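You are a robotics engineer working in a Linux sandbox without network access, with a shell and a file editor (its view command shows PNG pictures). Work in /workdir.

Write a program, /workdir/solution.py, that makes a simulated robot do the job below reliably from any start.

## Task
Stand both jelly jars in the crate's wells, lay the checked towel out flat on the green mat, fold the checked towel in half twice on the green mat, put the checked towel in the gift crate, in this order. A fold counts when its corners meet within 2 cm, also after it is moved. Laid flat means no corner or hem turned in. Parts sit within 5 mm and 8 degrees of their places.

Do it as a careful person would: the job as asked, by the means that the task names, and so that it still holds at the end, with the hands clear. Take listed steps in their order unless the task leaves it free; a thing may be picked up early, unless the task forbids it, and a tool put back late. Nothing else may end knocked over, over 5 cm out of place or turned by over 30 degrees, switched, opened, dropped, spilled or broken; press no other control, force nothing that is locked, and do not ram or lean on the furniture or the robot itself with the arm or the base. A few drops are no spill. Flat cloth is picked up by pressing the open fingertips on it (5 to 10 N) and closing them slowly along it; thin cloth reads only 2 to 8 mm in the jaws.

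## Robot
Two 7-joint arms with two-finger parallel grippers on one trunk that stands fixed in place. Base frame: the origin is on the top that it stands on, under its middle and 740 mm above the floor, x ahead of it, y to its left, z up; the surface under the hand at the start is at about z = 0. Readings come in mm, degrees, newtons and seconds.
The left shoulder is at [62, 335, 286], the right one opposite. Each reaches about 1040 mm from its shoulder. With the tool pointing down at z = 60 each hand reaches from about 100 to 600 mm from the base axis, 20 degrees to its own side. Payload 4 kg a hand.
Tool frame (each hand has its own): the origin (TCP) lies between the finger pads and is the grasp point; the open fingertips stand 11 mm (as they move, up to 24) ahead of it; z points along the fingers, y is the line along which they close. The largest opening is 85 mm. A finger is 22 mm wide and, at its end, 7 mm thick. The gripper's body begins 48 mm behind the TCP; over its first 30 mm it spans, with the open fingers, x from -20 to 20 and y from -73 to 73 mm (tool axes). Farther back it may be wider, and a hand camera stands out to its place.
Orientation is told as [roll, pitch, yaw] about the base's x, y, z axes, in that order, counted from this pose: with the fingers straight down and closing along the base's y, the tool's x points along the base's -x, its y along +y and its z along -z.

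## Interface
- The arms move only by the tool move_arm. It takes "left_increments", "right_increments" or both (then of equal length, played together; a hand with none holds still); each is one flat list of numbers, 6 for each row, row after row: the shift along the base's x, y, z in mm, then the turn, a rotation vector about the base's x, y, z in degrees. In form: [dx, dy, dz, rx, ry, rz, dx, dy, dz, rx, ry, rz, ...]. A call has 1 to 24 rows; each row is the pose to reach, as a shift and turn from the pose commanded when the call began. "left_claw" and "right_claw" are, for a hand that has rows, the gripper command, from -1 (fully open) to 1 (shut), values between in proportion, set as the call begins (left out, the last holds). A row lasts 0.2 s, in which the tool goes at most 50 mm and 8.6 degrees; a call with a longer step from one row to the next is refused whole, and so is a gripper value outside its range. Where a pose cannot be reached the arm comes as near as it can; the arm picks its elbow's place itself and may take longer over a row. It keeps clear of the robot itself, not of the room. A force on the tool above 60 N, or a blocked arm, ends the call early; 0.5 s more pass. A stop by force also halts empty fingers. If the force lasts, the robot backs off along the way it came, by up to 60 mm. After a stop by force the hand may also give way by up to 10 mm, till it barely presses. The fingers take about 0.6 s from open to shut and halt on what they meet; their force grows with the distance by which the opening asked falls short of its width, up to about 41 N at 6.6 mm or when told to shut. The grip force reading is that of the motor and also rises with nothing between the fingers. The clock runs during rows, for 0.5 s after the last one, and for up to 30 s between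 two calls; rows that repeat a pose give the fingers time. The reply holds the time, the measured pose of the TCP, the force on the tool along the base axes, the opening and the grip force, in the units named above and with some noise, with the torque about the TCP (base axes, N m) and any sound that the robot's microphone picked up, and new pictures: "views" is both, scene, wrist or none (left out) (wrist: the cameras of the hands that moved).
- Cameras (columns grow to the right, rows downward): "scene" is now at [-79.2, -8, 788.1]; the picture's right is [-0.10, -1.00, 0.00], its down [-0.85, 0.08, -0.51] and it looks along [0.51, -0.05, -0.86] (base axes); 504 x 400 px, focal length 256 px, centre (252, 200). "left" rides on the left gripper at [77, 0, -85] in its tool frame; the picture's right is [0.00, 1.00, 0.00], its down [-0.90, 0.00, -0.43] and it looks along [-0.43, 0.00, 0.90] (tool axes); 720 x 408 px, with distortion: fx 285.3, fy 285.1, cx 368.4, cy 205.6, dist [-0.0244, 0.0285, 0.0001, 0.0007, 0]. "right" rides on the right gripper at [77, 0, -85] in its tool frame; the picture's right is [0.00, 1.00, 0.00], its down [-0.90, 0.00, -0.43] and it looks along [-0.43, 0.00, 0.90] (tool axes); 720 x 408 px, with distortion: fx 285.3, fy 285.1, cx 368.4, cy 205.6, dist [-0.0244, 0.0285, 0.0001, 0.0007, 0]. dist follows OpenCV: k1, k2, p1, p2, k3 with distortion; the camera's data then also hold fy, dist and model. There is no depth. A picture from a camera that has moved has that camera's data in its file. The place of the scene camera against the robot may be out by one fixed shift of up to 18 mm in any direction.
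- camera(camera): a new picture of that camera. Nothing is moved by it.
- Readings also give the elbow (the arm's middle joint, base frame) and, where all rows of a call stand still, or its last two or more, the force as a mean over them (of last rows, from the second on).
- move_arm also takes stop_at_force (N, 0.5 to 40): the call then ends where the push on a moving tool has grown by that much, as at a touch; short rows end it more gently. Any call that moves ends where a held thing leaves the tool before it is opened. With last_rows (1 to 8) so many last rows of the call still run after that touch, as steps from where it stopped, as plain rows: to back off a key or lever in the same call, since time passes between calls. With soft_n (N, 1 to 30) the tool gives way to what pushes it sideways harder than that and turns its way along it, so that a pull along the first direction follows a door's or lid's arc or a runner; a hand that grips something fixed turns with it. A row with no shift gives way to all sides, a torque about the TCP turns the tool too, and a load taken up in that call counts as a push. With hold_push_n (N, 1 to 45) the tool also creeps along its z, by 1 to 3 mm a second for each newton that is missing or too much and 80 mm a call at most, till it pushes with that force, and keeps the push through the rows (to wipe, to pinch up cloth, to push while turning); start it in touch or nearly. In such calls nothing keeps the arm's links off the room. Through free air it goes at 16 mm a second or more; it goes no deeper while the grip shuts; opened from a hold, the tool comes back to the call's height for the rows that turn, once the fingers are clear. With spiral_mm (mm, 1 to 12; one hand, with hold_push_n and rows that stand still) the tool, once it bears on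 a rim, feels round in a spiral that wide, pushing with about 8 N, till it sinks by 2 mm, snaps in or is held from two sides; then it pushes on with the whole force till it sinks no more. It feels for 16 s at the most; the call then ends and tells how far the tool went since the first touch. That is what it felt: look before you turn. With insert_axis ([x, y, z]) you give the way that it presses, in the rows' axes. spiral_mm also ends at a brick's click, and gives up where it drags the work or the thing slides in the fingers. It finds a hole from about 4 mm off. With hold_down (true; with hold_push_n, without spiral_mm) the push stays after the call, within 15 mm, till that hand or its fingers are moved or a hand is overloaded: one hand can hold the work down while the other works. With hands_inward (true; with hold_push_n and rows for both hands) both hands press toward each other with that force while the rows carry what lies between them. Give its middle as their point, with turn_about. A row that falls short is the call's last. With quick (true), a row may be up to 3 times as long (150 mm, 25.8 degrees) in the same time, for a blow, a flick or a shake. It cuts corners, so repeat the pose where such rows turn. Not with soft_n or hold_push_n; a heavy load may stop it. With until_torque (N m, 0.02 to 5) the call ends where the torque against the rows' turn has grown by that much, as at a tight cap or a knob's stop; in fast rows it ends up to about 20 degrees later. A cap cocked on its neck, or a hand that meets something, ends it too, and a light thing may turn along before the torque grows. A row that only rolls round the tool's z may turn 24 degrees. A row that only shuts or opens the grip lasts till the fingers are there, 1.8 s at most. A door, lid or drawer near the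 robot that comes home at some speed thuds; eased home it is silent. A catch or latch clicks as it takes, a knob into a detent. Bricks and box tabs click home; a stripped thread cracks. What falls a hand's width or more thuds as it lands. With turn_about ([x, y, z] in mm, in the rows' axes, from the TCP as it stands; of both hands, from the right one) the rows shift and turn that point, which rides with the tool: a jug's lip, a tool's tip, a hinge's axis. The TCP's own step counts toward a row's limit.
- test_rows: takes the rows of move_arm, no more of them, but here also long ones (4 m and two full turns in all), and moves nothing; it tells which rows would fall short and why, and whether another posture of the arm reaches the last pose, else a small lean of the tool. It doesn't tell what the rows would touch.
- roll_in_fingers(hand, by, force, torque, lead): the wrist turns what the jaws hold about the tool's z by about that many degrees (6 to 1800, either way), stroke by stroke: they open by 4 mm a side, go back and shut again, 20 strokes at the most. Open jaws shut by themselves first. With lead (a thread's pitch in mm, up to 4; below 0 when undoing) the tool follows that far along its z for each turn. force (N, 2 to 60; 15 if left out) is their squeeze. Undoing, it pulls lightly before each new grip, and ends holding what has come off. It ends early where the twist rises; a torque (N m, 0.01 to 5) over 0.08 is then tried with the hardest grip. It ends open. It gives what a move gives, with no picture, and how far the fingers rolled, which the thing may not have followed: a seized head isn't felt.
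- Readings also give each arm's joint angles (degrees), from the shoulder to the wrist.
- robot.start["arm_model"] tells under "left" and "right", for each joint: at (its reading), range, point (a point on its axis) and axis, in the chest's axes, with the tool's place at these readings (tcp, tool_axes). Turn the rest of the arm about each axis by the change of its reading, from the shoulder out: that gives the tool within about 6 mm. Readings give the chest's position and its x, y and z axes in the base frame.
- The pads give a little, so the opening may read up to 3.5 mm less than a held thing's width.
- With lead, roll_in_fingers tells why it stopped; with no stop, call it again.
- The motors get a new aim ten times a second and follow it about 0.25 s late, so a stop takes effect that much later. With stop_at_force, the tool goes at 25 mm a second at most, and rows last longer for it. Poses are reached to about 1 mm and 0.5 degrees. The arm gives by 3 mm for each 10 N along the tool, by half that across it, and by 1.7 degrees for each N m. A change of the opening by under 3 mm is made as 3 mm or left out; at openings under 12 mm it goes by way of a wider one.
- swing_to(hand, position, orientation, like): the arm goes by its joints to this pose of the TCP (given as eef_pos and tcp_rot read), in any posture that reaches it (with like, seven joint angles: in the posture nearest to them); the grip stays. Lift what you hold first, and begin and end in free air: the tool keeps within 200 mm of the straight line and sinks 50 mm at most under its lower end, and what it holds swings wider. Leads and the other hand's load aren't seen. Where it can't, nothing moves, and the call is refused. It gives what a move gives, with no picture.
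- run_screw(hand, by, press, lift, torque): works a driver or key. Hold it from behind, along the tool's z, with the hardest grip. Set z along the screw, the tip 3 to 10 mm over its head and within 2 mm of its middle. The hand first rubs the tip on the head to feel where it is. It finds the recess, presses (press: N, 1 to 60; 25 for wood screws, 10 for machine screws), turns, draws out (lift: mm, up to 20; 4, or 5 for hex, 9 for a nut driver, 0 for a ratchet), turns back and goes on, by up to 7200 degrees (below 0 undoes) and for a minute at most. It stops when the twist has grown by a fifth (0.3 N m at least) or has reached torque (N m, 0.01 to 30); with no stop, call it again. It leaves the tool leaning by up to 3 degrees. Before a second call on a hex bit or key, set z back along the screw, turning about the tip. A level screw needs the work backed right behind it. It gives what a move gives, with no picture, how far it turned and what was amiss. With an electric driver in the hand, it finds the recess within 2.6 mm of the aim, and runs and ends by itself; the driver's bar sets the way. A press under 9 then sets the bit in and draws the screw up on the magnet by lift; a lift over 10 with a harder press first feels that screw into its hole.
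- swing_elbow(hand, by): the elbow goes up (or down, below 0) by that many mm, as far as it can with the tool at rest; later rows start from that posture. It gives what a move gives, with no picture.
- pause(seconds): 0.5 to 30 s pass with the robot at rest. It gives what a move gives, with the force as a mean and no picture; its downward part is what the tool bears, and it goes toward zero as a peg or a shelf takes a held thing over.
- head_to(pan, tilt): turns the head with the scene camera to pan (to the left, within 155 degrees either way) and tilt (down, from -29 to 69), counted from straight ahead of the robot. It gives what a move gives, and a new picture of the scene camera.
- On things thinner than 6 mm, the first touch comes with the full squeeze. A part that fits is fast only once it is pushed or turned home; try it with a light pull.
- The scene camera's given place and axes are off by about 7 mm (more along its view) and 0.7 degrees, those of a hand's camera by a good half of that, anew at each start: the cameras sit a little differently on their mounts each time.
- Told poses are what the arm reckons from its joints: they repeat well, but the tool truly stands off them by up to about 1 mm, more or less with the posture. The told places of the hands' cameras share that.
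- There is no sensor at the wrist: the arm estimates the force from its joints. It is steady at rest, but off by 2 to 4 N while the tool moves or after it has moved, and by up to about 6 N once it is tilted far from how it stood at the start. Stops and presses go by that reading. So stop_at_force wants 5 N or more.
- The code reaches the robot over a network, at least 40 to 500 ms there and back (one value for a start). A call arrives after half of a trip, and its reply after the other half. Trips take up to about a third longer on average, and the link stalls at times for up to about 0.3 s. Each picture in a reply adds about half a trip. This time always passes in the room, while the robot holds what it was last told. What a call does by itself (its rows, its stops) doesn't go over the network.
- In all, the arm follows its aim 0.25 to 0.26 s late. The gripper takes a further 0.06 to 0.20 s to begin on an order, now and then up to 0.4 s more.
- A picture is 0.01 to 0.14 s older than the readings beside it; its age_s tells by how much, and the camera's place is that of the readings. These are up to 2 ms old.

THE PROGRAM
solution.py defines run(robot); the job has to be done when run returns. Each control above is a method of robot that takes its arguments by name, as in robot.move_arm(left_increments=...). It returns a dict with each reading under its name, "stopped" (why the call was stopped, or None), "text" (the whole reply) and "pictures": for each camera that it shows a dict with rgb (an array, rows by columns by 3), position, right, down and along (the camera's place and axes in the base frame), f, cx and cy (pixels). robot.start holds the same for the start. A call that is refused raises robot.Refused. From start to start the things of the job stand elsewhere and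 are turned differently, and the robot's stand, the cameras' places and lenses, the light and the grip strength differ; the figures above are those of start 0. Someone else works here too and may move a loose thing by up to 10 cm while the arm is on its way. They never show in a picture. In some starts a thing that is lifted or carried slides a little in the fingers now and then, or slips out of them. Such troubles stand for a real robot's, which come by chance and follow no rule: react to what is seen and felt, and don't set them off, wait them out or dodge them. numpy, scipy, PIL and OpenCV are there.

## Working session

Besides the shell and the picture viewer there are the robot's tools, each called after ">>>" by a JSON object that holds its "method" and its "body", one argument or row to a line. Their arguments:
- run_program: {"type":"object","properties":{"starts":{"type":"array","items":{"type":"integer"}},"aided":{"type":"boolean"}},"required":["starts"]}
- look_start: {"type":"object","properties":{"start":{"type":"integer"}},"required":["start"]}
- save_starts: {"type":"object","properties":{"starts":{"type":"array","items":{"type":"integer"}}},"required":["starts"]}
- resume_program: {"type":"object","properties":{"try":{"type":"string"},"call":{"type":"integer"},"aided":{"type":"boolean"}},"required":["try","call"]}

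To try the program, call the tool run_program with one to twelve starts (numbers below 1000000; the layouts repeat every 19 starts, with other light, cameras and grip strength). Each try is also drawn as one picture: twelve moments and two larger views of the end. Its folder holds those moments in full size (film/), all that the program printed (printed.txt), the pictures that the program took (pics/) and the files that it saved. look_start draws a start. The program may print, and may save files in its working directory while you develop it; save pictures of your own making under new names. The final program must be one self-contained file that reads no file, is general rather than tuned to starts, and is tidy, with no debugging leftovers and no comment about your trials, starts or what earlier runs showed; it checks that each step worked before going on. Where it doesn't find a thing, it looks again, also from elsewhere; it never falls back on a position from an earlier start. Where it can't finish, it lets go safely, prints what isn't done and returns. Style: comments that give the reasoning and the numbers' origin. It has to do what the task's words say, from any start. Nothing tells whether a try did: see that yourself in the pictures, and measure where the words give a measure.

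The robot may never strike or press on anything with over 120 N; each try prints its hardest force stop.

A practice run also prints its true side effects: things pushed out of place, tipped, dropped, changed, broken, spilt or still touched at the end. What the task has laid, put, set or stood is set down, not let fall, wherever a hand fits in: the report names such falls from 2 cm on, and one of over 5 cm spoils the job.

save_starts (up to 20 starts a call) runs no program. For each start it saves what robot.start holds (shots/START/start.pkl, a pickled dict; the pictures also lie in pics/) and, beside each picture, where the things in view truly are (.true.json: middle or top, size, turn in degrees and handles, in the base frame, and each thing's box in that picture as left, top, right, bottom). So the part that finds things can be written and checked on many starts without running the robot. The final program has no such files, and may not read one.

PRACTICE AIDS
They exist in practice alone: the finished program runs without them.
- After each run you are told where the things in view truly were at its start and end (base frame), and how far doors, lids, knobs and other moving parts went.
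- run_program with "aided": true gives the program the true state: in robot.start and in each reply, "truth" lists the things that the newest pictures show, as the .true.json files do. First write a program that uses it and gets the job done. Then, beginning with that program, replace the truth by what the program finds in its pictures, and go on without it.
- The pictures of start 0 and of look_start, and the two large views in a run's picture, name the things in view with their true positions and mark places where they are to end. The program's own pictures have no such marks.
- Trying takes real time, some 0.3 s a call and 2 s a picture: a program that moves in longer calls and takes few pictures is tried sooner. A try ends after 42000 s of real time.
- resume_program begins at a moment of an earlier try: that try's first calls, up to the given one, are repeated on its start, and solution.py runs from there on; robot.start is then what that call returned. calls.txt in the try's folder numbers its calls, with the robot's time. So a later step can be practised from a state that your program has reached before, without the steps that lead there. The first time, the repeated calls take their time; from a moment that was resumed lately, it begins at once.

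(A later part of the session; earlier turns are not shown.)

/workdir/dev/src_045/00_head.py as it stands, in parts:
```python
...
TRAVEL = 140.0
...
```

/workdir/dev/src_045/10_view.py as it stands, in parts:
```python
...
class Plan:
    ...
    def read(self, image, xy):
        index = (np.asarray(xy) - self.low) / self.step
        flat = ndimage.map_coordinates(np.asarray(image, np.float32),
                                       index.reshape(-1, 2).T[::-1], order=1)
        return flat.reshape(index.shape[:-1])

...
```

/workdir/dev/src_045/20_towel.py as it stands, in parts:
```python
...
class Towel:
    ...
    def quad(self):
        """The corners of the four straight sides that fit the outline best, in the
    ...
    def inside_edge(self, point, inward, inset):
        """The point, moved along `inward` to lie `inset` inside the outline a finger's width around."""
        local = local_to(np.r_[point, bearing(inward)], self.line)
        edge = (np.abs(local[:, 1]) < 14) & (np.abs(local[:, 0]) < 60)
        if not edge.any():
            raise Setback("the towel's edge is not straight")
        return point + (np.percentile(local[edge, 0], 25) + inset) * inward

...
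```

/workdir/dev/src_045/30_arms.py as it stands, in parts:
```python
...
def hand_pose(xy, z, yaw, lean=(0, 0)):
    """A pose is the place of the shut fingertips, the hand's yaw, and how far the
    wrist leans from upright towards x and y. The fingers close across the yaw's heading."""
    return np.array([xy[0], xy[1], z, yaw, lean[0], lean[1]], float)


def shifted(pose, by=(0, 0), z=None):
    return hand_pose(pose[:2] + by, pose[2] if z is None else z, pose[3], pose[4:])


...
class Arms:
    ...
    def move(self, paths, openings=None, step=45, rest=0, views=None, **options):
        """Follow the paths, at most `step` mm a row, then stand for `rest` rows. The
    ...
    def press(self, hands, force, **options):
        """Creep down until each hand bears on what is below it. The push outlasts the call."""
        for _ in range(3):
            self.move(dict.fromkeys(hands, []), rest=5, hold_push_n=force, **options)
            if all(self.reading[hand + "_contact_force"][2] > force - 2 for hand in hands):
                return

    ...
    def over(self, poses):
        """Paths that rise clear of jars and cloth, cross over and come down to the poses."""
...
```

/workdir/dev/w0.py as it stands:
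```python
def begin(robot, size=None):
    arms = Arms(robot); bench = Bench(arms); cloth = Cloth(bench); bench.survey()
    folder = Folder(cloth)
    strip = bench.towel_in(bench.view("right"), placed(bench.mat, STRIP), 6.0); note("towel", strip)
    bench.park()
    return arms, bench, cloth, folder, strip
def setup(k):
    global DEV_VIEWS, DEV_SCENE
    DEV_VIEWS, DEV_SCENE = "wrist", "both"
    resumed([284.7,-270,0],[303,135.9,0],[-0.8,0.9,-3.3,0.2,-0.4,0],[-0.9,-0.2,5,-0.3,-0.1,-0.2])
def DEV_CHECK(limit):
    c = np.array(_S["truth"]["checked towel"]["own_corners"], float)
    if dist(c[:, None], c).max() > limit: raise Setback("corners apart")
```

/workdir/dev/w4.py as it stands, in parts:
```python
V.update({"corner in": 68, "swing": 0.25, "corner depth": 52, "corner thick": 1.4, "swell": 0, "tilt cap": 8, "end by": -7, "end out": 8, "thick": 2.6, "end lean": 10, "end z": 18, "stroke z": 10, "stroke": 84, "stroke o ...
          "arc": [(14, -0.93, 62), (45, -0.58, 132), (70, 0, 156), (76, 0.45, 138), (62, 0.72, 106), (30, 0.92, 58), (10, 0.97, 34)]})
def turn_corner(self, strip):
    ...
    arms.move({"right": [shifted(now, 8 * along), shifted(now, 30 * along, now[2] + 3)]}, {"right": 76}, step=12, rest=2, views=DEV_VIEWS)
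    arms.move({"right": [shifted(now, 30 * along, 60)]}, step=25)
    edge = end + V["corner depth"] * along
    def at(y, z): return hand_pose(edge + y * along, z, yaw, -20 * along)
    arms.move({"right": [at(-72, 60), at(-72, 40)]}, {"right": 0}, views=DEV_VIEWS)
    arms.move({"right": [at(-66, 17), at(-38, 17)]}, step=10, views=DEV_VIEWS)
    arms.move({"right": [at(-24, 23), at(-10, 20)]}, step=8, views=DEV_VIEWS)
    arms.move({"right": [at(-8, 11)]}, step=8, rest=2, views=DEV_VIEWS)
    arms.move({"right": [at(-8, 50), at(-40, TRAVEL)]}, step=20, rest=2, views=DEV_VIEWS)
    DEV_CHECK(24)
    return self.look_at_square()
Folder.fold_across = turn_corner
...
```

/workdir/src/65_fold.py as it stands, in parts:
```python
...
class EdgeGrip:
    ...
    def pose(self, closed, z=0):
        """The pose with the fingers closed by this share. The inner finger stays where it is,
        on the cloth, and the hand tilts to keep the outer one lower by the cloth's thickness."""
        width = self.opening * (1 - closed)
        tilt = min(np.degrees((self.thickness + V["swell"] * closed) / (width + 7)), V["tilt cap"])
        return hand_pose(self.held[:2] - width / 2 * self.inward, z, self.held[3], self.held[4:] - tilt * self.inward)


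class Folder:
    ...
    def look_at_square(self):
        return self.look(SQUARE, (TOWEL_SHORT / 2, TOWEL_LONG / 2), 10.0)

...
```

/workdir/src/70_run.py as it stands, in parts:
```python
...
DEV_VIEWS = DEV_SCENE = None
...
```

```bash
cd /workdir; cat src/30_arms.py src/40_bench.py src/50_jars.py
```

```text
# ---------------------------------------------------------------- moving the arms

def hand_pose(xy, z, yaw, lean=(0, 0)):
    """A pose is the place of the shut fingertips, the hand's yaw, and how far the
    wrist leans from upright towards x and y. The fingers close across the yaw's heading."""
    return np.array([xy[0], xy[1], z, yaw, lean[0], lean[1]], float)


def shifted(pose, by=(0, 0), z=None):
    return hand_pose(pose[:2] + by, pose[2] if z is None else z, pose[3], pose[4:])


def tool_frame(pose):
    lean = Rotation.from_rotvec([-pose[5], pose[4], 0], degrees=True)
    axes = (lean * Rotation.from_euler("z", pose[3], degrees=True)).as_matrix() @ FINGERS_DOWN
    return pose[:3] - FINGER * axes[:, 2], axes


def camera_pose(xy, z, yaw, pitch):
    """The pose that puts a hand's camera at a place; at CAMERA_TILT it looks straight down."""
    pose = hand_pose((0, 0), 0, yaw, pitch * heading(yaw))
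    tcp, axes = tool_frame(pose)
    pose[:3] = np.r_[xy, z] - tcp - axes @ CAMERA
    return pose


def wrist_offset(hand, pose):
    """The way from the shoulder to the wrist, whose length the elbow limits."""
    lean = np.radians(np.hypot(*pose[4:]))
    up = np.r_[np.sin(lean) * unit(pose[4:]), np.cos(lean)]
    return pose[:3] + (FINGER + WRIST) * up - (62, 335 * SIDE[hand], 286)


def in_reach(hand, pose, margin=6):
    span = np.linalg.norm(wrist_offset(hand, pose))
    return NEAREST + margin < span < FARTHEST - margin


def leaned_into_reach(hand, pose):
    pose = pose.copy()
    while not in_reach(hand, pose, 0) and np.hypot(*pose[4:]) < 55:
        offset = wrist_offset(hand, pose)
        step = unit(offset[:2]) * (0.5 if np.linalg.norm(offset) < 2 * NEAREST else -0.5)
        pose[4:] += step
        if step @ offset[:2] < 0 and np.linalg.norm(offset[:2]) < 50:
            break
    return pose


def level_pose(hand, xy, z, yaw):
    """The most upright pose in reach that keeps both fingertips level, or None.
    Leaning far towards the camera's side would lower the camera onto the table."""
    for lean in sorted(range(-24 - int(z / 2.5), 46), key=abs):
        pose = hand_pose(xy, z, yaw, lean * heading(yaw))
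        if in_reach(hand, pose):
            return pose
    return None


def gap_between(poses):
    """The room between the two hands, each taken as the balls of HAND_HULL."""
    left, right = (tcp + HAND_HULL[:, :3] @ axes.T for tcp, axes in map(tool_frame, poses.values()))
    return (dist(left[:, None], right) - HAND_HULL[:, 3:] - HAND_HULL[:, 3]).min()


def subdivided(ways, step, turn):
    """Waypoints (hands by points by 6) with points put in between, in step for all hands."""
    points = [ways[:, 0]]
    for a, b in zip(np.moveaxis(ways[:, :-1], 1, 0), np.moveaxis(ways[:, 1:], 1, 0)):
        angle = np.abs(b[:, 3] - a[:, 3]) + dist(a[:, 4:], b[:, 4:])
        count = int(max(dist(a[:, :3], b[:, :3]).max() / step, angle.max() / turn)) + 1
        points += list(np.linspace(a, b, count + 1)[1:])
    return np.stack(points, 1)


def increments(frames, origin):
    """Rows for the robot. Turns are counted on past half a circle, so that the
    way from row to row is the short one."""
    rows, last = [], np.zeros(3)
    for tcp, axes in frames:
        turn = Rotation.from_matrix(axes @ origin[1].T).as_rotvec(degrees=True)
        last = min(turn, turn - 360 * unit(turn), key=lambda option: dist(option, last))
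        rows += [*(tcp - origin[0]), *last]
    return [float(value) for value in rows]


HAND_HULL = np.array([(0, 0, z, 48) for z in range(-90, -340, -40)]
                     + [(0, y, -55, 25) for y in (-42, 0, 42)] + [(75, 0, -95, 30)], float)
ELBOW_OUT = {"left": [-10, 25, -45, 90, 18, 75, 55], "right": [-45, 25, -50, 90, 22, 75, 55]}


class Arms:
    """Moves the hands along paths: a dict that gives a list of poses for each hand."""

    def __init__(self, robot):
        self.robot, self.reading = robot, robot.start

    def frame(self, hand):
        turn = Rotation.from_euler("xyz", self.reading[hand + "_tcp_rot"], degrees=True)
        return np.array(self.reading[hand + "_eef_pos"], float), turn.as_matrix() @ FINGERS_DOWN

    def pose(self, hand):
        tcp, axes = self.frame(hand)
        tip, up = tcp + FINGER * axes[:, 2], -axes[:, 2]
        lean = unit(up[:2]) * np.degrees(np.arccos(min(up[2], 1)))
        upright = Rotation.from_rotvec([lean[1], -lean[0], 0], degrees=True).apply(-axes[:, 0])
        return hand_pose(tip, tip[2], wrapped(bearing(upright), 130 * SIDE[hand]), lean)

    def width(self, hand):
        return self.reading[hand + "_grip_width"]

    def rows(self, paths, step, turn):
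        """The poses of each hand row by row, leaned where the arm needs it."""
        count = max(map(len, paths.values())) + 1
        ways = [[self.pose(hand), *path] for hand, path in paths.items()]
        ways = subdivided(np.array([way + way[-1:] * (count - len(way)) for way in ways]), step, turn)
        for hand, way in zip(paths, ways):
            way[1:] = np.reshape([leaned_into_reach(hand, pose) for pose in way[1:]], (-1, 6))
        return dict(zip(paths, subdivided(ways, step, turn)[:, 1:]))

    def can_follow(self, paths):
        step = 120
        while max(map(len, (rows := self.rows(paths, step, step / 2)).values())) > 24:
            step *= 1.3
        try:
            reply = self.robot.test_rows(**{
                hand + "_increments": increments(map(tool_frame, way), self.frame(hand))
                for hand, way in rows.items()})
        except self.robot.Refused:
            return False
        return "fall short" not in reply["text"]

    def move(self, paths, openings=None, step=45, rest=0, views=None, **options):
        """Follow the paths, at most `step` mm a row, then stand for `rest` rows. The
        openings are set at the outset. Returns False where a guarded move is stopped."""
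        rows = self.rows({hand: path or [self.pose(hand)] for hand, path in paths.items()}, step, 8.2)
        frames = {hand: [tool_frame(pose) for pose in [*way, *way[-1:].repeat(rest, 0)]]
                  for hand, way in rows.items()}
        origins = {hand: self.frame(hand) for hand in paths}
        for hand, opening in (openings or {}).items():
            options[hand + "_claw"] = 1 - 2 * opening / OPEN
        count = max(map(len, frames.values()))
        for first in range(0, count, 24):
            for hand, way in frames.items():
                options[hand + "_increments"] = increments(way[first:first + 24], origins[hand])
                origins[hand] = way[first:first + 24][-1]
            if views and first + 24 >= count:
                options["views"] = views
            self.reading = self.robot.move_arm(**options)
            if self.reading["stopped"] and not ("hold_push_n" in options and "left the tool" in self.reading["stopped"]):
                if "stop_at_force" in options:
                    return False
                raise Setback(self.reading["stopped"])
        if "hold_push_n" not in options:
            for hand, way in rows.items():
                # The first move after a press ends a few mm off in height.
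                if (np.abs(self.pose(hand) - way[-1]) > (8, 8, 15, 6, 6, 6)).any():
                    raise Setback(f"the {hand} hand fell short")
        return True

    def press(self, hands, force, **options):
        """Creep down until each hand bears on what is below it. The push outlasts the call."""
        for _ in range(3):
            self.move(dict.fromkeys(hands, []), rest=5, hold_push_n=force, **options)
            if all(self.reading[hand + "_contact_force"][2] > force - 2 for hand in hands):
                return

    def try_move(self, *args, **options):
        """For the way out of a setback, where a further stop is no reason to stay."""
        try:
            return self.move(*args, **options)
        except (Setback, self.robot.Refused):
            return False

    def swing(self, hand, pose):
        """Go to a pose with the elbow up and outward. Rows let it drift, in the end
        into the other arm's way or round behind the shoulder."""
        tcp, axes = tool_frame(pose)
        turn = Rotation.from_matrix(axes @ FINGERS_DOWN).as_euler("xyz", degrees=True)
        drift = np.subtract(self.reading[hand + "_joint angles"], ELBOW_OUT[hand])[:3]
        if dist(tcp, self.frame(hand)[0]) > 10 or np.abs(drift).max() > 30:
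            try:
                self.reading = self.robot.swing_to(hand=hand, position=tcp.tolist(),
                                                   orientation=turn.tolist(), like=ELBOW_OUT[hand])
            except self.robot.Refused:
                self.try_move(self.over({hand: pose}))

    def over(self, poses):
        """Paths that rise clear of jars and cloth, cross over and come down to the poses."""
        paths = {}
        for hand, pose in poses.items():
            start, end = (shifted(p, z=max(p[2], TRAVEL)) for p in (self.pose(hand), pose))
            # The turn is over before the hands come close to each other.
            paths[hand] = [start, np.r_[0.3 * start[:3] + 0.7 * end[:3], end[3:]], end, pose]
        return paths


# ---------------------------------------------------------------- looking around

class Bench:
    """What is known of the table: the poses of mat and crate and the cameras' errors."""

    def __init__(self, arms):
        self.arms = arms
        self.mounts = {hand: np.zeros(6) for hand in HANDS}
        self.boxes = {}

    @property
    def mat(self):
        return self.boxes[MAT]

    @property
    def crate(self):
        return self.boxes[CRATE]

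    def view(self, camera):
        return View(self.arms.reading["pictures"][camera], camera, self.mounts.get(camera, np.zeros(6)))

    def look(self, poses):
        self.arms.move(self.arms.over(poses), dict.fromkeys(poses, OPEN), rest=1, views="wrist")
        return {hand: self.view(hand) for hand in poses}

    def parked(self, hand):
        """A pose high over the hand's own side, out of the other one's way and sight."""
        y = self.mat[1] + 130 if MAT in self.boxes else 0
        return hand_pose((420, y + 290 * SIDE[hand]), 260, 90 * SIDE[hand])

    def park(self):
        for hand in HANDS:
            self.arms.swing(hand, self.parked(hand))

    def search(self, hand):
        """Views of a hand's half of the table from ever new places."""
        other, = set(HANDS) - {hand}
        for x, y in ((330, 280), (540, 280), (540, 40), (330, 40), (330, 480), (520, 480)):
            eye = camera_pose((x, y * SIDE[hand]), 430, 90 * SIDE[hand], 10)
            yield self.look({hand: eye, other: self.parked(other)})[hand]

    def find(self, kind, views, hand):
        """Take a box's pose from the first view in which its outline fits, looking on if need be."""
        for view in itertools.chain(views, self.search(hand)):
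            if kind in self.boxes and self.refit(kind, self.boxes[kind], view):
                return
            if self.refit(kind, find_box(view, kind), view):
                return
        raise Setback("the mat or the crate is nowhere to be seen")

    def refit(self, kind, guess, view):
        # Outline points are 8 mm apart, so this asks for 10 cm of edge in each direction.
        fresh = {kind: guess}
        if guess is None or fit_boxes([view], fresh)[kind] < 12:
            return False
        self.boxes.update(fresh)
        return True

    def survey(self):
        """Find mat and crate, then see each from the opposite side to correct the cameras."""
        views = self.look({hand: camera_pose((390, 270 * SIDE[hand]), 470, 0, 22) for hand in HANDS})
        self.find(MAT, [views["right"], views["left"]], "right")
        self.find(CRATE, [views["left"], views["right"]], "left")
        again = self.look({"left": camera_pose(self.crate[:2] + (150, 10), 380, 180, 8),
                           "right": camera_pose(self.mat[:2] + (170, -60), 380, -180, 8)})
        fitting = fit_boxes([*views.values(), *again.values()], self.boxes, self.mounts)
        note("survey", list(fitting.values()), self.mat, self.crate, self.mounts)

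    def clear_of_crate(self, pose):
        """Whether fingertips, gripper body and camera stay off the crate and its jars."""
        tcp, axes = tool_frame(pose)
        hull = [(0, y, FINGER) for y in (-30, 30)] + [(0, y, -48) for y in (-73, 73)]
        hull += [(CAMERA[0] + 15, y, CAMERA[2] + 15) for y in (-45, 0, 45)]
        points = tcp + np.array(hull) @ axes.T
        local = local_to(self.crate, points[:, :2])
        on_crate = (np.abs(local) < CRATE.size / 2 + 18).all(1) & (points[:, 2] < CRATE.height + 12)
        on_jar = (dist(local[:, None], WELLS).min(1) < JAR_RADIUS + 25) & (points[:, 2] < JAR_HEIGHT + 20)
        return not (on_crate | on_jar).any()

    def framing(self, hand, points):
        """The lowest camera pose that shows the points between the picture's top and the fingers."""
        options = []
        for turn, pitch in itertools.product((0, 90, 180), (26, 20, 12, 4, -4)):
            yaw = turn * SIDE[hand]
            local = local_to(np.array([0, 0, yaw]), points)
            low, high = local.min(0), local.max(0)
            top, bottom = np.tan(np.radians(np.array([-34, 6.5]) + CAMERA_TILT - pitch))
            height = max((high - low)[0] / (bottom - top), (high - low)[1] / 2.1, 340)
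            place = placed(np.array([0, 0, yaw]), (low[0] - top * height, (low + high)[1] / 2))
            pose = camera_pose(place, height, yaw, pitch)
            cost = height + 0.4 * abs(yaw - self.arms.pose(hand)[3]) + 1.5 * (26 - pitch)
            cramped = wrist_offset(hand, pose)[0] < 80 or not in_reach(hand, pose)
            options.append((cost + 1000 * cramped, len(options), pose))
        for _, _, pose in sorted(options):
            if self.arms.can_follow(self.arms.over({hand: pose, "left": self.parked("left")})):
                return pose
        raise Setback("no camera can be brought over the towel")

    def towel_in(self, view, centre, z):
        return Towel(view, centre, z, [(self.crate, CRATE.size + 24)])

    def look_at_towel(self, expected, z=3.0):
        """The towel, whole, where the points `expected` say or wherever else it lies."""
        elsewhere = self.search("right")
        for _ in range(8):
            if expected is None:
                view, centre = next(elsewhere, None), self.mat[:2] + (150, 0)
                if view is None:
                    break
            else:
                view = self.look({"right": self.framing("right", expected),
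                                  "left": self.parked("left")})["right"]
                centre = np.mean(expected, 0)
            towel = self.towel_in(view, centre, z)
            if towel.area < 0.05 * TOWEL_LONG * TOWEL_SHORT:
                expected = None
            elif towel.cut.any() or expected is None:
                beyond = towel.line - left_of(towel.tangent) * np.where(towel.cut, 70, 25)[:, None]
                expected = beyond
            else:
                self.park()
                return towel
        raise Setback("the towel is nowhere to be seen whole")


# ---------------------------------------------------------------- the jars

class Jars:
    """Stands the jars in the wells with the left hand."""

    def __init__(self, bench):
        self.bench, self.arms = bench, bench.arms

    def lids_in(self, view, z=JAR_HEIGHT):
        return find_lids(view, *WORK_AREA, z)

    def take_stock(self):
        """The numbers of the wells that have no jar in them, and the loose jars' places."""
        bench = self.bench
        eye = camera_pose(placed(bench.crate, (150, 60)), 420, 180, 12)
        views = bench.look({"left": eye, "right": bench.parked("right")})
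        bench.find(CRATE, [views["left"]], "left")
        wells = placed(bench.crate, WELLS)
        seated = self.lids_in(views["left"], JAR_HEIGHT + CRATE_FLOOR)
        # A jar has 3 mm of play in its well; one that stands on the rim seems far further off.
        empty = [i for i, well in enumerate(wells) if all(dist(well, lid) > 7 for lid in seated)]
        filled = np.delete(wells, empty, 0)
        loose = []
        for view in itertools.chain([views["left"]], bench.search("left") if empty else []):
            loose += [lid for lid in self.lids_in(view)
                      if all(dist(lid, known) > 30 for known in [*filled, *loose])]
            if len(loose) >= len(empty):
                break
        return empty, loose

    def stand_both(self):
        for _ in range(7):
            empty, loose = self.take_stock()
            if not empty:
                return
            if not loose:
                break
            wells = placed(self.bench.crate, WELLS)
            jar = min(loose, key=lambda place: dist(place, wells[empty[0]]))
            others = [p for p in loose if p is not jar] + list(np.delete(wells, empty, 0))
            try:
                self.pick(jar, others)
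                self.seat(empty[0], others)
            except Setback as setback:
                print("Trying a jar again:", setback)
            self.let_go()
        raise Setback("a jar is not in its well")

    def grasp_pose(self, jar, others):
        """The hand faces the shoulder unless that brings a finger close to another jar."""
        facing = 180 + bearing(jar - (62, 335))
        options = []
        for yaw in (facing + np.array([0, -30, 30, -60, 60, -90, 90])).clip(40, 250):
            pose = level_pose("left", jar, JAR_GRASP, yaw)
            fingers = jar + np.outer([-55, 55], left_of(heading(yaw)))
            room = min([dist(fingers, other).min() for other in others] + [JAR_RADIUS + 35])
            if pose is not None:
                # It is the pads, not the leaning fingers' tips, that go round the jar's axis.
                pose[:2] += jar - tool_frame(pose)[0][:2]
                options.append((np.hypot(*pose[4:]) / 4 - room, len(options), pose))
        if not options:
            raise Setback("a jar is out of reach")
        return min(options)[2]

    def pick(self, jar, others):
        arms = self.arms
        height = 160
        for _ in range(8):
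            pose = self.grasp_pose(jar, others)
            way = [shifted(pose, z=height)]
            arms.move(arms.over({"left": way[0]}) if height > 100 else {"left": way},
                      {"left": OPEN}, rest=1, views="wrist")
            lids = [lid for lid in self.lids_in(self.bench.view("left")) if dist(lid, jar) < 125
                    and all(dist(lid, other) > 25 for other in others)]
            if not lids:
                if height > 160:
                    break
                height = 260
                continue
            lid = min(lids, key=lambda place: dist(place, jar))
            moved, jar = dist(lid, jar), lid
            if height < 100 and moved < 8:
                pose = self.grasp_pose(jar, others)
                if not arms.move({"left": [shifted(pose, z=height - 4), pose]}, stop_at_force=12):
                    raise Setback("the fingers met something on the way down")
                arms.move({"left": []}, {"left": 0}, rest=3)
                return self.check_grip()
            # The open tips stand 12 mm short of the shut ones, so 16 mm over the lid.
            height = JAR_HEIGHT + 4 if moved < 25 else 160
        raise Setback("the jar is not where it was seen")

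    def check_grip(self):
        if abs(self.arms.width("left") - 2 * JAR_RADIUS) > 6:
            raise Setback("the jar is not between the fingers")

    def seat(self, number, others):
        arms, bench = self.arms, self.bench
        start = arms.pose("left")
        well = placed(bench.crate, WELLS[number])
        way = np.linspace(start[:2], well, 40)
        crowded = any(dist(way, other).min() < 100 for other in others)
        clearance = (JAR_HEIGHT + CRATE_FLOOR if crowded else CRATE.height) + 14

        def above(place, z):
            # The lean is kept, in the hand's own frame, so that the jar stays upright.
            turn = 180 + bench.crate[2] - start[3]
            pivot = np.array([0, 0, turn])
            grip = placed(pivot, start[:2] - tool_frame(start)[0][:2])
            return hand_pose(place + grip, start[2] + z, start[3] + turn, placed(pivot, start[4:]))

        arms.move({"left": [shifted(start, z=start[2] + clearance)]}, step=30)
        self.check_grip()
        arms.move({"left": [above(well, clearance)]}, step=35)
        # The jaws centre the jar across the well, but along the fingers it may sit askew.
        for nudge in (0, -3.5, 3.5):
            self.check_grip()
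            aim = well + nudge * heading(bench.crate[2])
            arms.move({"left": [above(aim, CRATE.height + 12)]}, rest=1)
            arms.move({"left": [above(aim, CRATE_FLOOR - 8)]}, step=8, stop_at_force=8)
            if arms.pose("left")[2] - start[2] < (CRATE.height + CRATE_FLOOR) / 2:
                return
            arms.move({"left": [above(aim, CRATE.height + 12)]})
        arms.move({"left": [above(well, clearance), shifted(start, z=start[2] + clearance)]})
        raise Setback("the jar does not go into its well")

    def let_go(self):
        """Stand a jar that is still held on whatever is below it, open, and rise."""
        arms = self.arms
        if abs(arms.width("left") - 2 * JAR_RADIUS) < 6 and arms.pose("left")[2] > JAR_GRASP + CRATE_FLOOR + 3:
            arms.try_move({"left": [shifted(arms.pose("left"), z=JAR_GRASP - 4)]}, step=8, stop_at_force=8)
        arms.try_move({"left": []}, {"left": 78}, rest=2)
        arms.try_move({"left": [shifted(arms.pose("left"), z=TRAVEL)]})
```

```bash
cd /workdir; cat src/60_cloth.py; cat dev/hook.py; cat dev/build.sh dev/brief.sh dev/last.sh
```

```text
# ---------------------------------------------------------------- handling the towel

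class Grip:
    """A pinch: the fingers come down `opening` apart round `centre`, in line with
    `inward`. The outer finger does the travelling, so that the rest of the towel
    stays as it lies, and the pinch ends where the inner finger came down."""

    def __init__(self, centre, inward, opening, slide=None):
        self.centre, self.inward, self.opening = centre, unit(inward), opening
        self.slide = opening / 2 if slide is None else slide
        self.point = centre + self.inward * self.slide

    def yaws(self, hand, turn=0):
        """The yaws that close along this grip and leave the wrist room to turn."""
        yaws = wrapped(bearing(self.inward) + np.array([-90, 90]), 130 * SIDE[hand])
        return [yaw for yaw in yaws
                if all(-12 <= angle * SIDE[hand] <= 285 for angle in (yaw, yaw + turn))]


def corner_grip(corner, along, across, kind):
    a, c, angle, opening, slide = kind
    along, across = unit(along), unit(across)
    x, y = heading(angle)
    return Grip(corner + a * along + c * across, x * along + y * across, opening, slide)


def tip_grip(tip, other):
    if tip.quality < 0.3:
        return Grip(tip.point + 34 * tip.inward, tip.inward, 48, 0)
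    along, across = sorted(tip.hems, key=lambda hem: -hem @ (other.point - tip.point))
    return corner_grip(tip.point + max(tip.gap - 5, 0) * tip.inward, along, across, V["grip"])


def touching(pose, by=0.0):
    """The pose with the fingers' lower edge `by` mm over the mat."""
    return shifted(pose, z=MAT.height + by + 11 * np.sin(np.radians(np.hypot(*pose[4:]))))


def near_hem(mat):
    """Where the near hem is to lie along the mat: far enough out for the right hand
    to work beside its own arm's foot, near enough for the far hem to be on the mat."""
    return max(-125.0, 122 - mat[0])


class Lay:
    """The plan for lifting the towel by two tips and laying it out.

    It is laid further out than its place on the mat, where both hands can get
    at any part of it, and from where it can be slid home."""

    def __init__(self, bench, towel, tips):
        self.mat = bench.mat
        left, right = tips["left"], tips["right"]
        self.grips = {"left": tip_grip(left, right), "right": tip_grip(right, left)}
        chord = self.grips["right"].point - self.grips["left"].point
        self.span = np.linalg.norm(chord)
        self.turn = wrapped(self.mat[2] - 90 - bearing(chord))
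        self.inset = np.mean([abs((self.grips[h].point - tips[h].point) @ left_of(unit(chord)))
                              for h in HANDS])
        length = dist(left.point, right.point)
        corners = [p.quality > 0.3 and p.hem_towards(q) is not None for p, q in ((left, right), (right, left))]
        self.drop = TOWEL_SHORT if length > TOWEL_SHORT + 35 else TOWEL_LONG
        side = TOWEL_LONG + TOWEL_SHORT - self.drop
        whole = all(corners) and length > TOWEL_SHORT - 35
        self.widest = min(self.span + side - length + 20 if whole else TOWEL_LONG, TOWEL_LONG)
        self.leftmost = 200 if corners[0] else 165
        # Laid with the body trailing on the side where it lay, the held hem ends
        # the same way up as it was pinched, and unfolds when the fingers open.
        middle = (left.point + right.point) / 2
        ahead = (towel.plan.xy[towel.mask].mean(0) - middle) @ left_of(chord) > 0
        hemmed = any(corners) or towel.hem_between(left.point, right.point) > 0.4 * length
        self.way = -1 if ahead and hemmed else 1
        self.finishing = whole and self.drop == TOWEL_SHORT and self.way > 0

    def options(self):
        """Pairs of pinch poses, the least awkward first."""
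        options = []
        for yaws in itertools.product(*(self.grips[hand].yaws(hand, self.turn) for hand in HANDS)):
            poses = {hand: level_pose(hand, self.grips[hand].centre, 0, yaw)
                     for hand, yaw in zip(HANDS, yaws)}
            self.yaws = {hand: yaw + self.turn for hand, yaw in zip(HANDS, yaws)}
            ends = self.ends(self.span + 20)
            every = [*poses.values(), *ends.values()]
            if any(pose is None for pose in every):
                continue
            if min(map(gap_between, (poses, self.pinched(poses), self.held(0, 0, self.span)))) > 10:
                cost = sum(np.hypot(*pose[4:]) + 0.1 * abs(abs(pose[3]) - 120) for pose in every)
                options.append((cost + 0.5 * abs(self.turn), poses))
        return options

    def pinched(self, poses):
        return {hand: shifted(pose, self.grips[hand].point - pose[:2]) for hand, pose in poses.items()}

    def held(self, x, z, span, middle=None):
        """The hands' poses with the towel held across the mat, x from its middle."""
        if middle is None:
            middle = FOLD_MIDDLE if self.drop == TOWEL_SHORT else max(self.leftmost - span / 2, FOLD_MIDDLE)
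        return {hand: hand_pose(placed(self.mat, (x, middle + SIDE[hand] * span / 2)), z, self.yaws[hand])
                for hand in HANDS}

    def near(self):
        """Where along the mat the near edge is to come to lie."""
        return (300 if self.drop == TOWEL_SHORT else 255) - self.mat[0]

    def stations(self):
        """Where along the mat the hands set out and where they end. They go further
        than the towel is long, so that its lower end is dragged straight."""
        if self.way < 0:
            return min(self.near() + self.drop + 100, 690 - self.mat[0]), self.near() + self.inset
        return 175 - self.mat[0], self.near() + self.drop - self.inset

    def hanging(self):
        return self.drop - self.inset + 35

    def lifting(self, poses):
        """Up, then over to the start, turning as one rigid pair."""
        goal = self.held(self.stations()[0], self.hanging(), self.span, FOLD_MIDDLE)
        start, end = (np.mean([pair[hand][:2] for hand in HANDS], 0) for pair in (poses, goal))
        paths = {}
        for hand, pose in poses.items():
            paths[hand] = [shifted(pose, z=60)]
            for part in (0.25, 0.5, 0.75, 1):
                pivot = np.r_[start + part * (end - start), part * self.turn]
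                paths[hand].append(hand_pose(
                    placed(pivot, pose[:2] - start), 60 + np.sin(part * np.pi / 2) * (goal[hand][2] - 60),
                    pose[3] + part * self.turn, pose[4:] * (1 - part)))
        return paths

    def ends(self, span):
        return {hand: level_pose(hand, pose[:2], 0, pose[3])
                for hand, pose in self.held(self.stations()[1], 0, span).items()}

    def laying(self, span):
        """A shallow first leg sweeps the bottom hem back as it lands, then 45 degrees
        down lay the cloth without slack."""
        start, end = self.stations()
        paths = {}
        for hand, last in self.ends(span).items():
            if last is None:
                last = leaned_into_reach(hand, self.held(end, 0, span)[hand])
            legs = ((start, self.hanging()), (start + 0.3 * (end - start), self.hanging() - 75),
                    (end - self.way * 25, 32))
            paths[hand] = [self.held(x, z, span)[hand] for x, z in legs]
            paths[hand][-1][4:] = last[4:]
            paths[hand] += [shifted(touching(last, 20), self.way * 6 * heading(self.mat[2])),
                            touching(last, 5)]
        return paths


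class Cloth:
    """Spreads, folds and stows the towel."""

    def __init__(self, bench):
        self.bench, self.arms = bench, bench.arms
        self.tried = []

    def holds(self, hands):
        return all(self.arms.width(hand) > 1 for hand in hands)

    def pinch(self, grips, poses):
        """Press the open fingertips on the cloth, close them, and lift a little."""
        arms = self.arms
        arms.move(arms.over({hand: shifted(pose, z=70) for hand, pose in poses.items()}),
                  {hand: grip.opening for hand, grip in grips.items()})
        missing = list(grips)
        for deeper in (0, 7):
            arms.move({hand: [shifted(touching(poses[hand], 5), deeper * grips[hand].inward)]
                       for hand in missing}, {hand: grips[hand].opening for hand in missing}, step=35)
            arms.move({hand: [arms.pose(hand)] * 4 + [shifted(arms.pose(hand), grips[hand].slide * grips[hand].inward)]
                       for hand in missing}, step=10, hold_push_n=PRESS)
            arms.move(dict.fromkeys(missing, []), dict.fromkeys(missing, 0), rest=3, hold_push_n=PRESS)
            for _ in missing:
                # The call ends early if the cloth slips from one of the hands.
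                if arms.try_move({hand: [shifted(arms.pose(hand), z=28)] for hand in missing}, step=15):
                    break
            missing = [hand for hand in grips if not self.holds([hand])]
            if not missing:
                return
        raise Setback("the fingers shut on nothing")

    def smooth_out(self, grips, turn):
        """Undo a pinch the way it was made: press down and open along the cloth."""
        arms = self.arms
        arms.move(dict.fromkeys(grips, []), rest=3, hold_push_n=PRESS - 2)
        arms.move({hand: [shifted(arms.pose(hand), placed(np.array([0, 0, turn]), -grip.slide * grip.inward))]
                   for hand, grip in grips.items()},
                  {hand: grip.opening + 6 for hand, grip in grips.items()}, step=10, rest=2,
                  hold_push_n=PRESS - 2)
        arms.move({hand: [shifted(arms.pose(hand), z=60)] for hand in grips}, step=30, views=DEV_VIEWS)

    def choose_lay(self, towel):
        """The most promising lay that the arms can follow, and the poses for its pinches."""
        options = []
        pairs = [(score, a, b) for score, a, b in ranked_pairs(towel) if not any(
            dist(np.sort([a.point, b.point], 0), failed).max() < 25 for failed in self.tried)]
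        for score, a, b in pairs[:16]:
            for pair in ((a, b), (b, a)):
                lay = Lay(self.bench, towel, dict(zip(HANDS, pair)))
                options += [(0.6 * cost - score - 300 * lay.finishing, lay, poses, pair) for cost, poses in lay.options()
                            if all(map(self.bench.clear_of_crate, poses.values()))]
        for cost, lay, poses, (a, b) in sorted(options, key=lambda option: option[0])[:30]:
            lay.yaws = {hand: pose[3] + lay.turn for hand, pose in poses.items()}
            ok = self.arms.can_follow(joined(self.arms.over(poses), lay.lifting(lay.pinched(poses)), lay.laying(lay.span + 20)))
            note("option", round(-cost), a.point.round(), round(a.quality, 1), b.point.round(), round(b.quality, 1), "turn", round(lay.turn), "way", str(lay.way) + "F" * int(lay.finishing),
                 "drop", lay.drop, "yaws", [round(p[3]) for p in poses.values()], ok)
            if ok:
                self.tried.append(np.sort([a.point, b.point], 0))
                return lay, poses
        return None, None

    def lay_out(self, towel):
        """Lift the towel by the best two tips, pull it taut and lay it out. Returns
        points round the place where it should now lie."""
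        arms = self.arms
        lay, poses = self.choose_lay(towel)
        if lay is None:
            return self.drag_to_mat(towel)
        self.pinch(lay.grips, poses)
        now = {hand: arms.pose(hand) for hand in HANDS}
        lay.span = dist(now["left"][:2], now["right"][:2])
        arms.move(lay.lifting(now))
        apart = unit(arms.pose("left")[:2] - arms.pose("right")[:2]) * max(lay.widest - lay.span, 4) / 2
        arms.move({hand: [shifted(arms.pose(hand), SIDE[hand] * apart)] for hand in HANDS},
                  step=5, stop_at_force=TAUT, views=DEV_SCENE)
        if not self.holds(HANDS):
            raise Setback("the towel slipped from the fingers")
        span = max(dist(arms.pose("left")[:2], arms.pose("right")[:2]) - 5, lay.span)
        note("span", lay.span, span, lay.widest)
        if span > TOWEL_SHORT + 20:
            lay.drop = min(lay.drop, TOWEL_SHORT)
        arms.move(lay.laying(span), step=35)
        self.smooth_out(lay.grips, lay.turn)
        self.tried.clear()
        sides = (-250, 260) if span > 300 else (-100 - span / 2, 260)
        return placed(lay.mat, [(lay.near() + x, y) for x in (-35, lay.drop + 20) for y in sides])

    def drag_to_mat(self, towel):
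        """Where two hands cannot get at the towel, one draws it out over the mat."""
        arms, bench = self.arms, self.bench
        middle = towel.line.mean(0)
        for tip in sorted(towel.tips(), key=lambda tip: -dist(tip.point, middle) - 300 * tip.quality):
            grip = Grip(tip.point + 34 * tip.inward, tip.inward, 48, 0)
            if any(dist(tip.point, failed).max() < 25 for failed in self.tried):
                continue
            for hand in HANDS[::-1]:
                for yaw in grip.yaws(hand):
                    pose = level_pose(hand, grip.centre, 0, yaw)
                    if pose is None or not bench.clear_of_crate(pose):
                        continue
                    if arms.can_follow(joined(arms.over({hand: pose}), self.trailing(hand, pose))):
                        self.tried.append(np.array([tip.point] * 2))
                        self.pinch({hand: grip}, {hand: pose})
                        return self.trail(hand)
        self.tried.clear()
        raise Setback("no part of the towel is in reach")

    def trailing(self, hand, pose):
        """The way of one hand that lays the towel down in a line along the middle of the mat."""
        y = self.bench.mat[1] + 60
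        return {hand: [shifted(pose, z=max(pose[2], 300)), hand_pose((260, y), 420, pose[3]),
                       hand_pose((640, y), 30, pose[3])]}

    def trail(self, hand):
        arms = self.arms
        other, = set(HANDS) - {hand}
        arms.move(arms.over({other: self.bench.parked(other)}))
        arms.move(self.trailing(hand, arms.pose(hand)), step=35)
        arms.move({hand: []}, {hand: 45}, rest=2)
        return [(x, self.bench.mat[1] + y) for x in (200, 680) for y in (-120, 240)]

    def can_slide(self, towel):
        """Whether the towel is all but flat, with a good long hem facing the robot and room to go."""
        right, _, _, left = local_to(self.bench.mat, towel.quad())
        good = [tip for tip in towel.tips() if tip.quality > 0.7]
        return (towel.area > 0.86 * TOWEL_LONG * TOWEL_SHORT and abs(dist(left, right) - TOWEL_LONG) < 20
                and abs(bearing(left - right) - 90) < 15 and abs(left[1] + right[1]) / 2 < 70
                and near_hem(self.bench.mat) + 60 < min(left[0], right[0]) and max(left[0], right[0]) < 130
                and all(any(dist(tip.point, corner) < 15 for tip in good) for corner in towel.quad()[[0, 3]]))

    def slide_home(self, towel):
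        """A pinch leaves the hem that it held tucked under. Fingertips pressed on the opposite hem
        slide the towel to its place, which rolls the tuck out, and they leave no mark themselves."""
        arms, mat = self.arms, self.bench.mat
        right, _, _, left = towel.quad()
        start = np.r_[(left + right) / 2, bearing(left - right) - 90]
        goal = np.r_[placed(mat, (near_hem(mat), FOLD_MIDDLE)), mat[2]]
        spots = {hand: (30, SIDE[hand] * (dist(left, right) / 2 - 38)) for hand in HANDS}
        ends = level_pair({hand: placed(goal, spots[hand]) for hand in HANDS}, 0,
                          {hand: 40 * SIDE[hand] for hand in HANDS})
        poses = {hand: hand_pose(placed(start, spots[hand]), 0, end[3], end[4:]) for hand, end in ends.items()}
        arms.move(arms.over({hand: shifted(pose, z=70) for hand, pose in poses.items()}), dict.fromkeys(HANDS, 20))
        arms.move({hand: [touching(pose, 5)] for hand, pose in poses.items()}, step=35)
        arms.move({hand: [arms.pose(hand)] * 4 + [shifted(end, z=arms.pose(hand)[2])] for hand, end in ends.items()},
                  step=10, hold_push_n=PRESS, views=DEV_VIEWS)
        arms.move({hand: [shifted(arms.pose(hand), z=60)] for hand in HANDS}, step=30)
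        return placed(goal, [(x, y) for x in (-30, TOWEL_SHORT + 25) for y in (-250, 250)])

    def misfit(self, towel, size):
        """How far the outline is from a rectangle of this size that lies along the
        mat's sides: the worst error of a side, and the most that a corner lacks."""
        corners = towel.quad()
        sides = dist(corners, np.roll(corners, -1, 0))
        lacking = [dist(towel.line, corner).min() for corner in corners]
        note("quad", corners.round().tolist(), "sides", sides, "lacking", np.array(lacking),
             "area", round(towel.area / size[0] / size[1], 3))
        return np.abs(sides - np.tile(size, 2)).max(), max(lacking)

    def lies_flat(self, towel):
        sides, corner = self.misfit(towel, (TOWEL_SHORT, TOWEL_LONG))
        on_mat = (np.abs(local_to(self.bench.mat, towel.quad())) < MAT.size / 2 - 3).all()
        return sides < 12 and corner < 10 and on_mat and towel.area > 0.955 * TOWEL_LONG * TOWEL_SHORT

    def spread(self, expected):
        for _ in range(V["lays"]):
            towel = self.bench.look_at_towel(expected)
            note("towel", towel)
            if self.lies_flat(towel):
                return towel
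            try:
                expected = self.slide_home(towel) if self.can_slide(towel) else self.lay_out(towel)
            except Setback as setback:
                print("Trying the towel again:", setback)
                expected = self.let_go() or towel.line
        raise Setback("the towel does not lie flat")

    def let_go(self):
        """Lay down whatever cloth is held, away from the table's edges, open, and rise."""
        arms, expected = self.arms, None
        poses = {hand: arms.pose(hand) for hand in HANDS if 1 < arms.width(hand) < 15}
        try:
            if len(poses) == 1 and min(pose[2] for pose in poses.values()) > 60:
                expected = self.trail(*poses)
            elif poses and min(pose[2] for pose in poses.values()) > 60:
                arms.move(joined(carried(poses, np.array([520, self.bench.mat[1] + FOLD_MIDDLE]), 0, 30)), step=35)
        except (Setback, arms.robot.Refused) as setback:
            print("Letting go here:", setback)
        if poses:
            arms.try_move(dict.fromkeys(poses, []), dict.fromkeys(poses, 45), rest=2)
        arms.try_move({hand: [shifted(arms.pose(hand), z=max(arms.pose(hand)[2], TRAVEL))] for hand in HANDS})
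        self.bench.park()
        return expected



# ================================================================ development only
import builtins, json, time, traceback
np.set_printoptions(precision=1, suppress=True, linewidth=250)
_LOG = open("log.txt", "w")
_S = {"n": 0, "truth": {}, "sum": [], "t": 0, "k": 0}
def _log(*a): builtins.print(*a, file=_LOG, flush=True)
def print(*a):
    _log("PRINT", *a); _S["sum"].append(" ".join(map(str, a))[:110])
def _truth_line():
    t = _S["truth"].get("checked towel")
    if not t: return ""
    c = np.array(t["own_corners"], float); d = dist(c[:, None], c)
    return f"open {t['lies_open']} top {t['top_z']} own {c.astype(int).tolist()} d03 {d[0,3]:.0f} d12 {d[1,2]:.0f} d01 {d[0,1]:.0f} d23 {d[2,3]:.0f} dmax {d.max():.0f}"
def note(*a):
    if a[0] == "towel":
        t = a[1]; tr = _S["truth"].get("checked towel", {}); _S["k"] += 1
        im = draw(t, tr.get("own_corners", []))
        cv2.putText(im, f"{_S['n']} a{t.area/436/297:.2f} {tr.get('lies_open','')}", (100, 130), 0, .6, (0, 255, 255), 2)
        cv2.imwrite(f"t{_S['k']:02d}_{_S['n']:03d}.png", im)
        _log("TOWEL", _S["n"], f"area {t.area/436/297:.2f}", _truth_line())
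        c = np.array(tr.get("own_corners", np.zeros((4, 3))), float); d = dist(c[:, None], c)
        _S["sum"].append(f"{t.area/436/297:.2f}" + (f"[{d[0,3]:.0f},{d[1,2]:.0f},{d[0,1]:.0f},{d[2,3]:.0f}]" if d[0, 3] + d[1, 2] < 150 and tr and _S["k"] > 1 else ""))
    else: _log("NOTE", *a)
class _Proxy:
    def __init__(s, robot):
        s.r, s.start, s.Refused = robot, robot.start, robot.Refused; s.arms = Arms(s); s.keep(robot.start)
    def keep(s, st):
        for t in st.get("truth") or []: _S["truth"][t["name"]] = t
    def __getattr__(s, name):
        def call(**k):
            import sys
            f = sys._getframe(1); names = []
            while f and len(names) < 4:
                names.append(f.f_code.co_name); f = f.f_back
            tag = ".".join([n for n in names if n not in ("move", "can_follow", "call", "run", "_run", "follow")][:2][::-1])
            st = getattr(s.r, name)(**k); _S["n"] += 1
            if name == "test_rows":
                _log(_S["n"], "test", st["text"][:260]); return st
            s.keep(st)
            if "time" in st: s.arms.reading = st; _S["t"] = st["time"]
            opts = {a: (round(float(b), 2) if isinstance(b, float) else b) for a, b in k.items() if "increments" not in a and a != "views"}
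            _log(_S["n"], tag, "t", _S["t"], opts or "", "STOP " + st["stopped"][:60] if st.get("stopped") else "",
                 *[f"{h[0]}:{s.arms.pose(h)} F{st[h+'_contact_force']} w{st[h+'_grip_width']} {np.round(st[h+'_torque'][:2], 2).tolist() if 'hold_push_n' in k else ''} q{np.array(st[h+'_joint angles'])[[0,1,2,4,6]].astype(int)}" for h in HANDS if h + "_increments" in k])
            for c, p in (st.get("pictures") or {}).items():
                cv2.imwrite(f"p{_S['n']:03d}_{tag.split('.')[-1]}_{c}.png", np.asarray(p["rgb"])[..., ::-1])
                json.dump({"cam": {a: np.array(b).tolist() for a, b in p.items() if a != "rgb"}, "truth": st.get("truth")},
                          open(f"p{_S['n']:03d}_{tag.split('.')[-1]}_{c}.json", "w"))
            if st.get("pictures") and st.get("truth") and any(w in tag for w in ("turn_", "at", "smooth_out", "slide", "stow", "fold", "carry", "probe", "hang", "shake", "straddle", "release", "page", "scoop")): _log("      ", _truth_line())
            return st
        return call
STARTS={(569,264):0,(537,324):1,(558,366):2,(414,348):3,(558,291):4,(276,435):5,(602,305):6,(473,343):7,(602,107):8,(477,364):9,(503,331):10,(503,233):11,(502,411):12,(398,402):13,(352,363):14,(379,381):15,(236,285):16,(469,362):16,(262,369):17,(502,362):18}
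def which(robot):
    for t in robot.start.get('truth') or []:
        if 'jar' in t['name'] and tuple(int(v) for v in t['centre'][:2]) in STARTS: return STARTS[tuple(int(v) for v in t['centre'][:2])]
_run = run
def run(robot):
    t0 = time.time()
    try:
        setup(which(robot))
        _run(_Proxy(robot))
    except Exception:
        _log(traceback.format_exc()); _S["sum"].append(traceback.format_exc()[-400:])
    builtins.print(" | ".join(_S["sum"]), f"| sim {_S['t']:.0f}s wall {time.time()-t0:.0f}s")
def resumed(mat, crate, left, right):
    def survey(self):
        self.boxes.update({MAT: np.array(mat), CRATE: np.array(crate)})
        self.mounts.update(left=np.array(left), right=np.array(right))
    Bench.survey = survey
    Jars.stand_both = lambda self: None
#!/bin/bash
# build.sh [setup file]: with a setup file, a development build
cd /workdir
if [ -n "$1" ]; then cat src/*.py dev/draw.py dev/hook.py $1 > solution.py; else cat src/*.py > solution.py; fi
python3 -m py_compile solution.py && wc -l solution.py
#!/bin/bash
# brief.sh [run]: presses and truth lines only
cd /workdir; dev/show.sh $1 | grep -E "^ open|TOWEL|NOTE|PRINT|Error|Setback|straddle|press|pinch|pull|^[0-9]{3}_" | sed -E 's/ d03.*dmax/ max/; s/^ open [0-9.]+ top ([0-9]+)\.0 own/    top \1/; s/ t [0-9.]+ / /; s/^([0-9]+) [a-z_0-9]+\./\1 /' | cut -c1-190
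#!/bin/bash
# last.sh [camera] [scale] [cols]: log and montage of the newest run
cd /workdir; dev/show.sh | grep -v -E "^[0-9]+ [a-zA-Z_.]*(look|park|press)" | cut -c1-170; r=$(ls runs | tail -1); rm -f view/m.png
python3 dev/mont.py view/m.png ${3:-3} ${2:-0.6} $(ls runs/$r/p*_${1:-right}.png | tail -${4:-9})
```

```bash
cd /workdir; python3 - <<'E'
s=open('dev/w4.py').read()
s=s.replace('"corner thick": 1.4','"corner thick": 2.3')
s=s.replace('''    arms.move({"right": [at(-8, 50), at(-40, TRAVEL)]}, step=20, rest=2, views=DEV_VIEWS)
    DEV_CHECK(24)
''','''    arms.move({"right": [at(-8, 50)]}, step=20, rest=2, views=DEV_VIEWS)
    DEV_CHECK(30)
    square = self.look_at_square()
    spot = square.inside_edge(square.quad()[2] - 45 * along + 45 * back, -along, 35)
    arms.move(arms.over({"right": hand_pose(spot, 40, yaw)}), {"right": 0})
    arms.move({"right": [hand_pose(spot, 14, yaw)]}, step=15)
    arms.press(["right"], 5, views=DEV_VIEWS)
    now = arms.pose("right")
    arms.move({"right": [shifted(now, 12 * along)]}, step=4, rest=2, views=DEV_VIEWS)
    arms.move({"right": [shifted(arms.pose("right"), z=60)]}, step=20, rest=1, views=DEV_VIEWS)
''')
open('dev/w4.py','w').write(s)
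E
dev/build.sh "dev/w0.py dev/w6lib.py dev/w4.py"
```

```text
1789 solution.py
```

>>> {"method": "resume_program", "body": {
  "try": "039_start7",
  "call": 79,
  "aided": true
}}

```text
start 7: the program ran to its end; ended at 322 s after 52 calls; force stops 0; side effects: none; picture: runs/065_start7/film.png
truly, at the start (base frame, mm): cactus jelly jar middle [473.0, 343.0, 41.0], turned 130.0 degrees; cactus jelly jar middle [281.0, 343.0, 41.0], turned -121.0 degrees; checked towel middle [612.0, -312.0, 19.0], its own corners [[735.0, -411.0, 16.0], [636.0, -414.0, 5.0], [522.0, -248.0, 1.0], [665.0, -242.0, 24.0]], 22% lying open; green mat top [285.0, -270.0, 2.0], turned 90.0 degrees; gift crate top [269.0, 135.0, 5.0], turned 90.0 degrees; gift crate middle [303.0, 135.0, 20.0], turned 90.0 degrees
truly, at the end (base frame, mm): cactus jelly jar middle [473.0, 343.0, 41.0], turned 130.0 degrees; cactus jelly jar middle [281.0, 343.0, 41.0], turned -121.0 degrees; checked towel middle [268.0, 133.0, 8.0], its own corners [[370.0, 63.0, 6.0], [367.0, 60.0, 9.0], [367.0, 60.0, 10.0], [357.0, 59.0, 11.0]], 26% lying open; green mat top [285.0, -270.0, 2.0], turned 90.0 degrees; gift crate top [269.0, 135.0, 5.0], turned 90.0 degrees; gift crate middle [303.0, 135.0, 20.0], turned 90.0 degrees; press lever middle [190.0, 480.0, 25.0], turned 180.0 degrees; press lid middle [348.0, 515.0, 21.0], turned 90.0 degrees
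0.49 | 0.24[14,6,8,11] | 0.24[8,6,8,4] | sim 322s wall 757s
```

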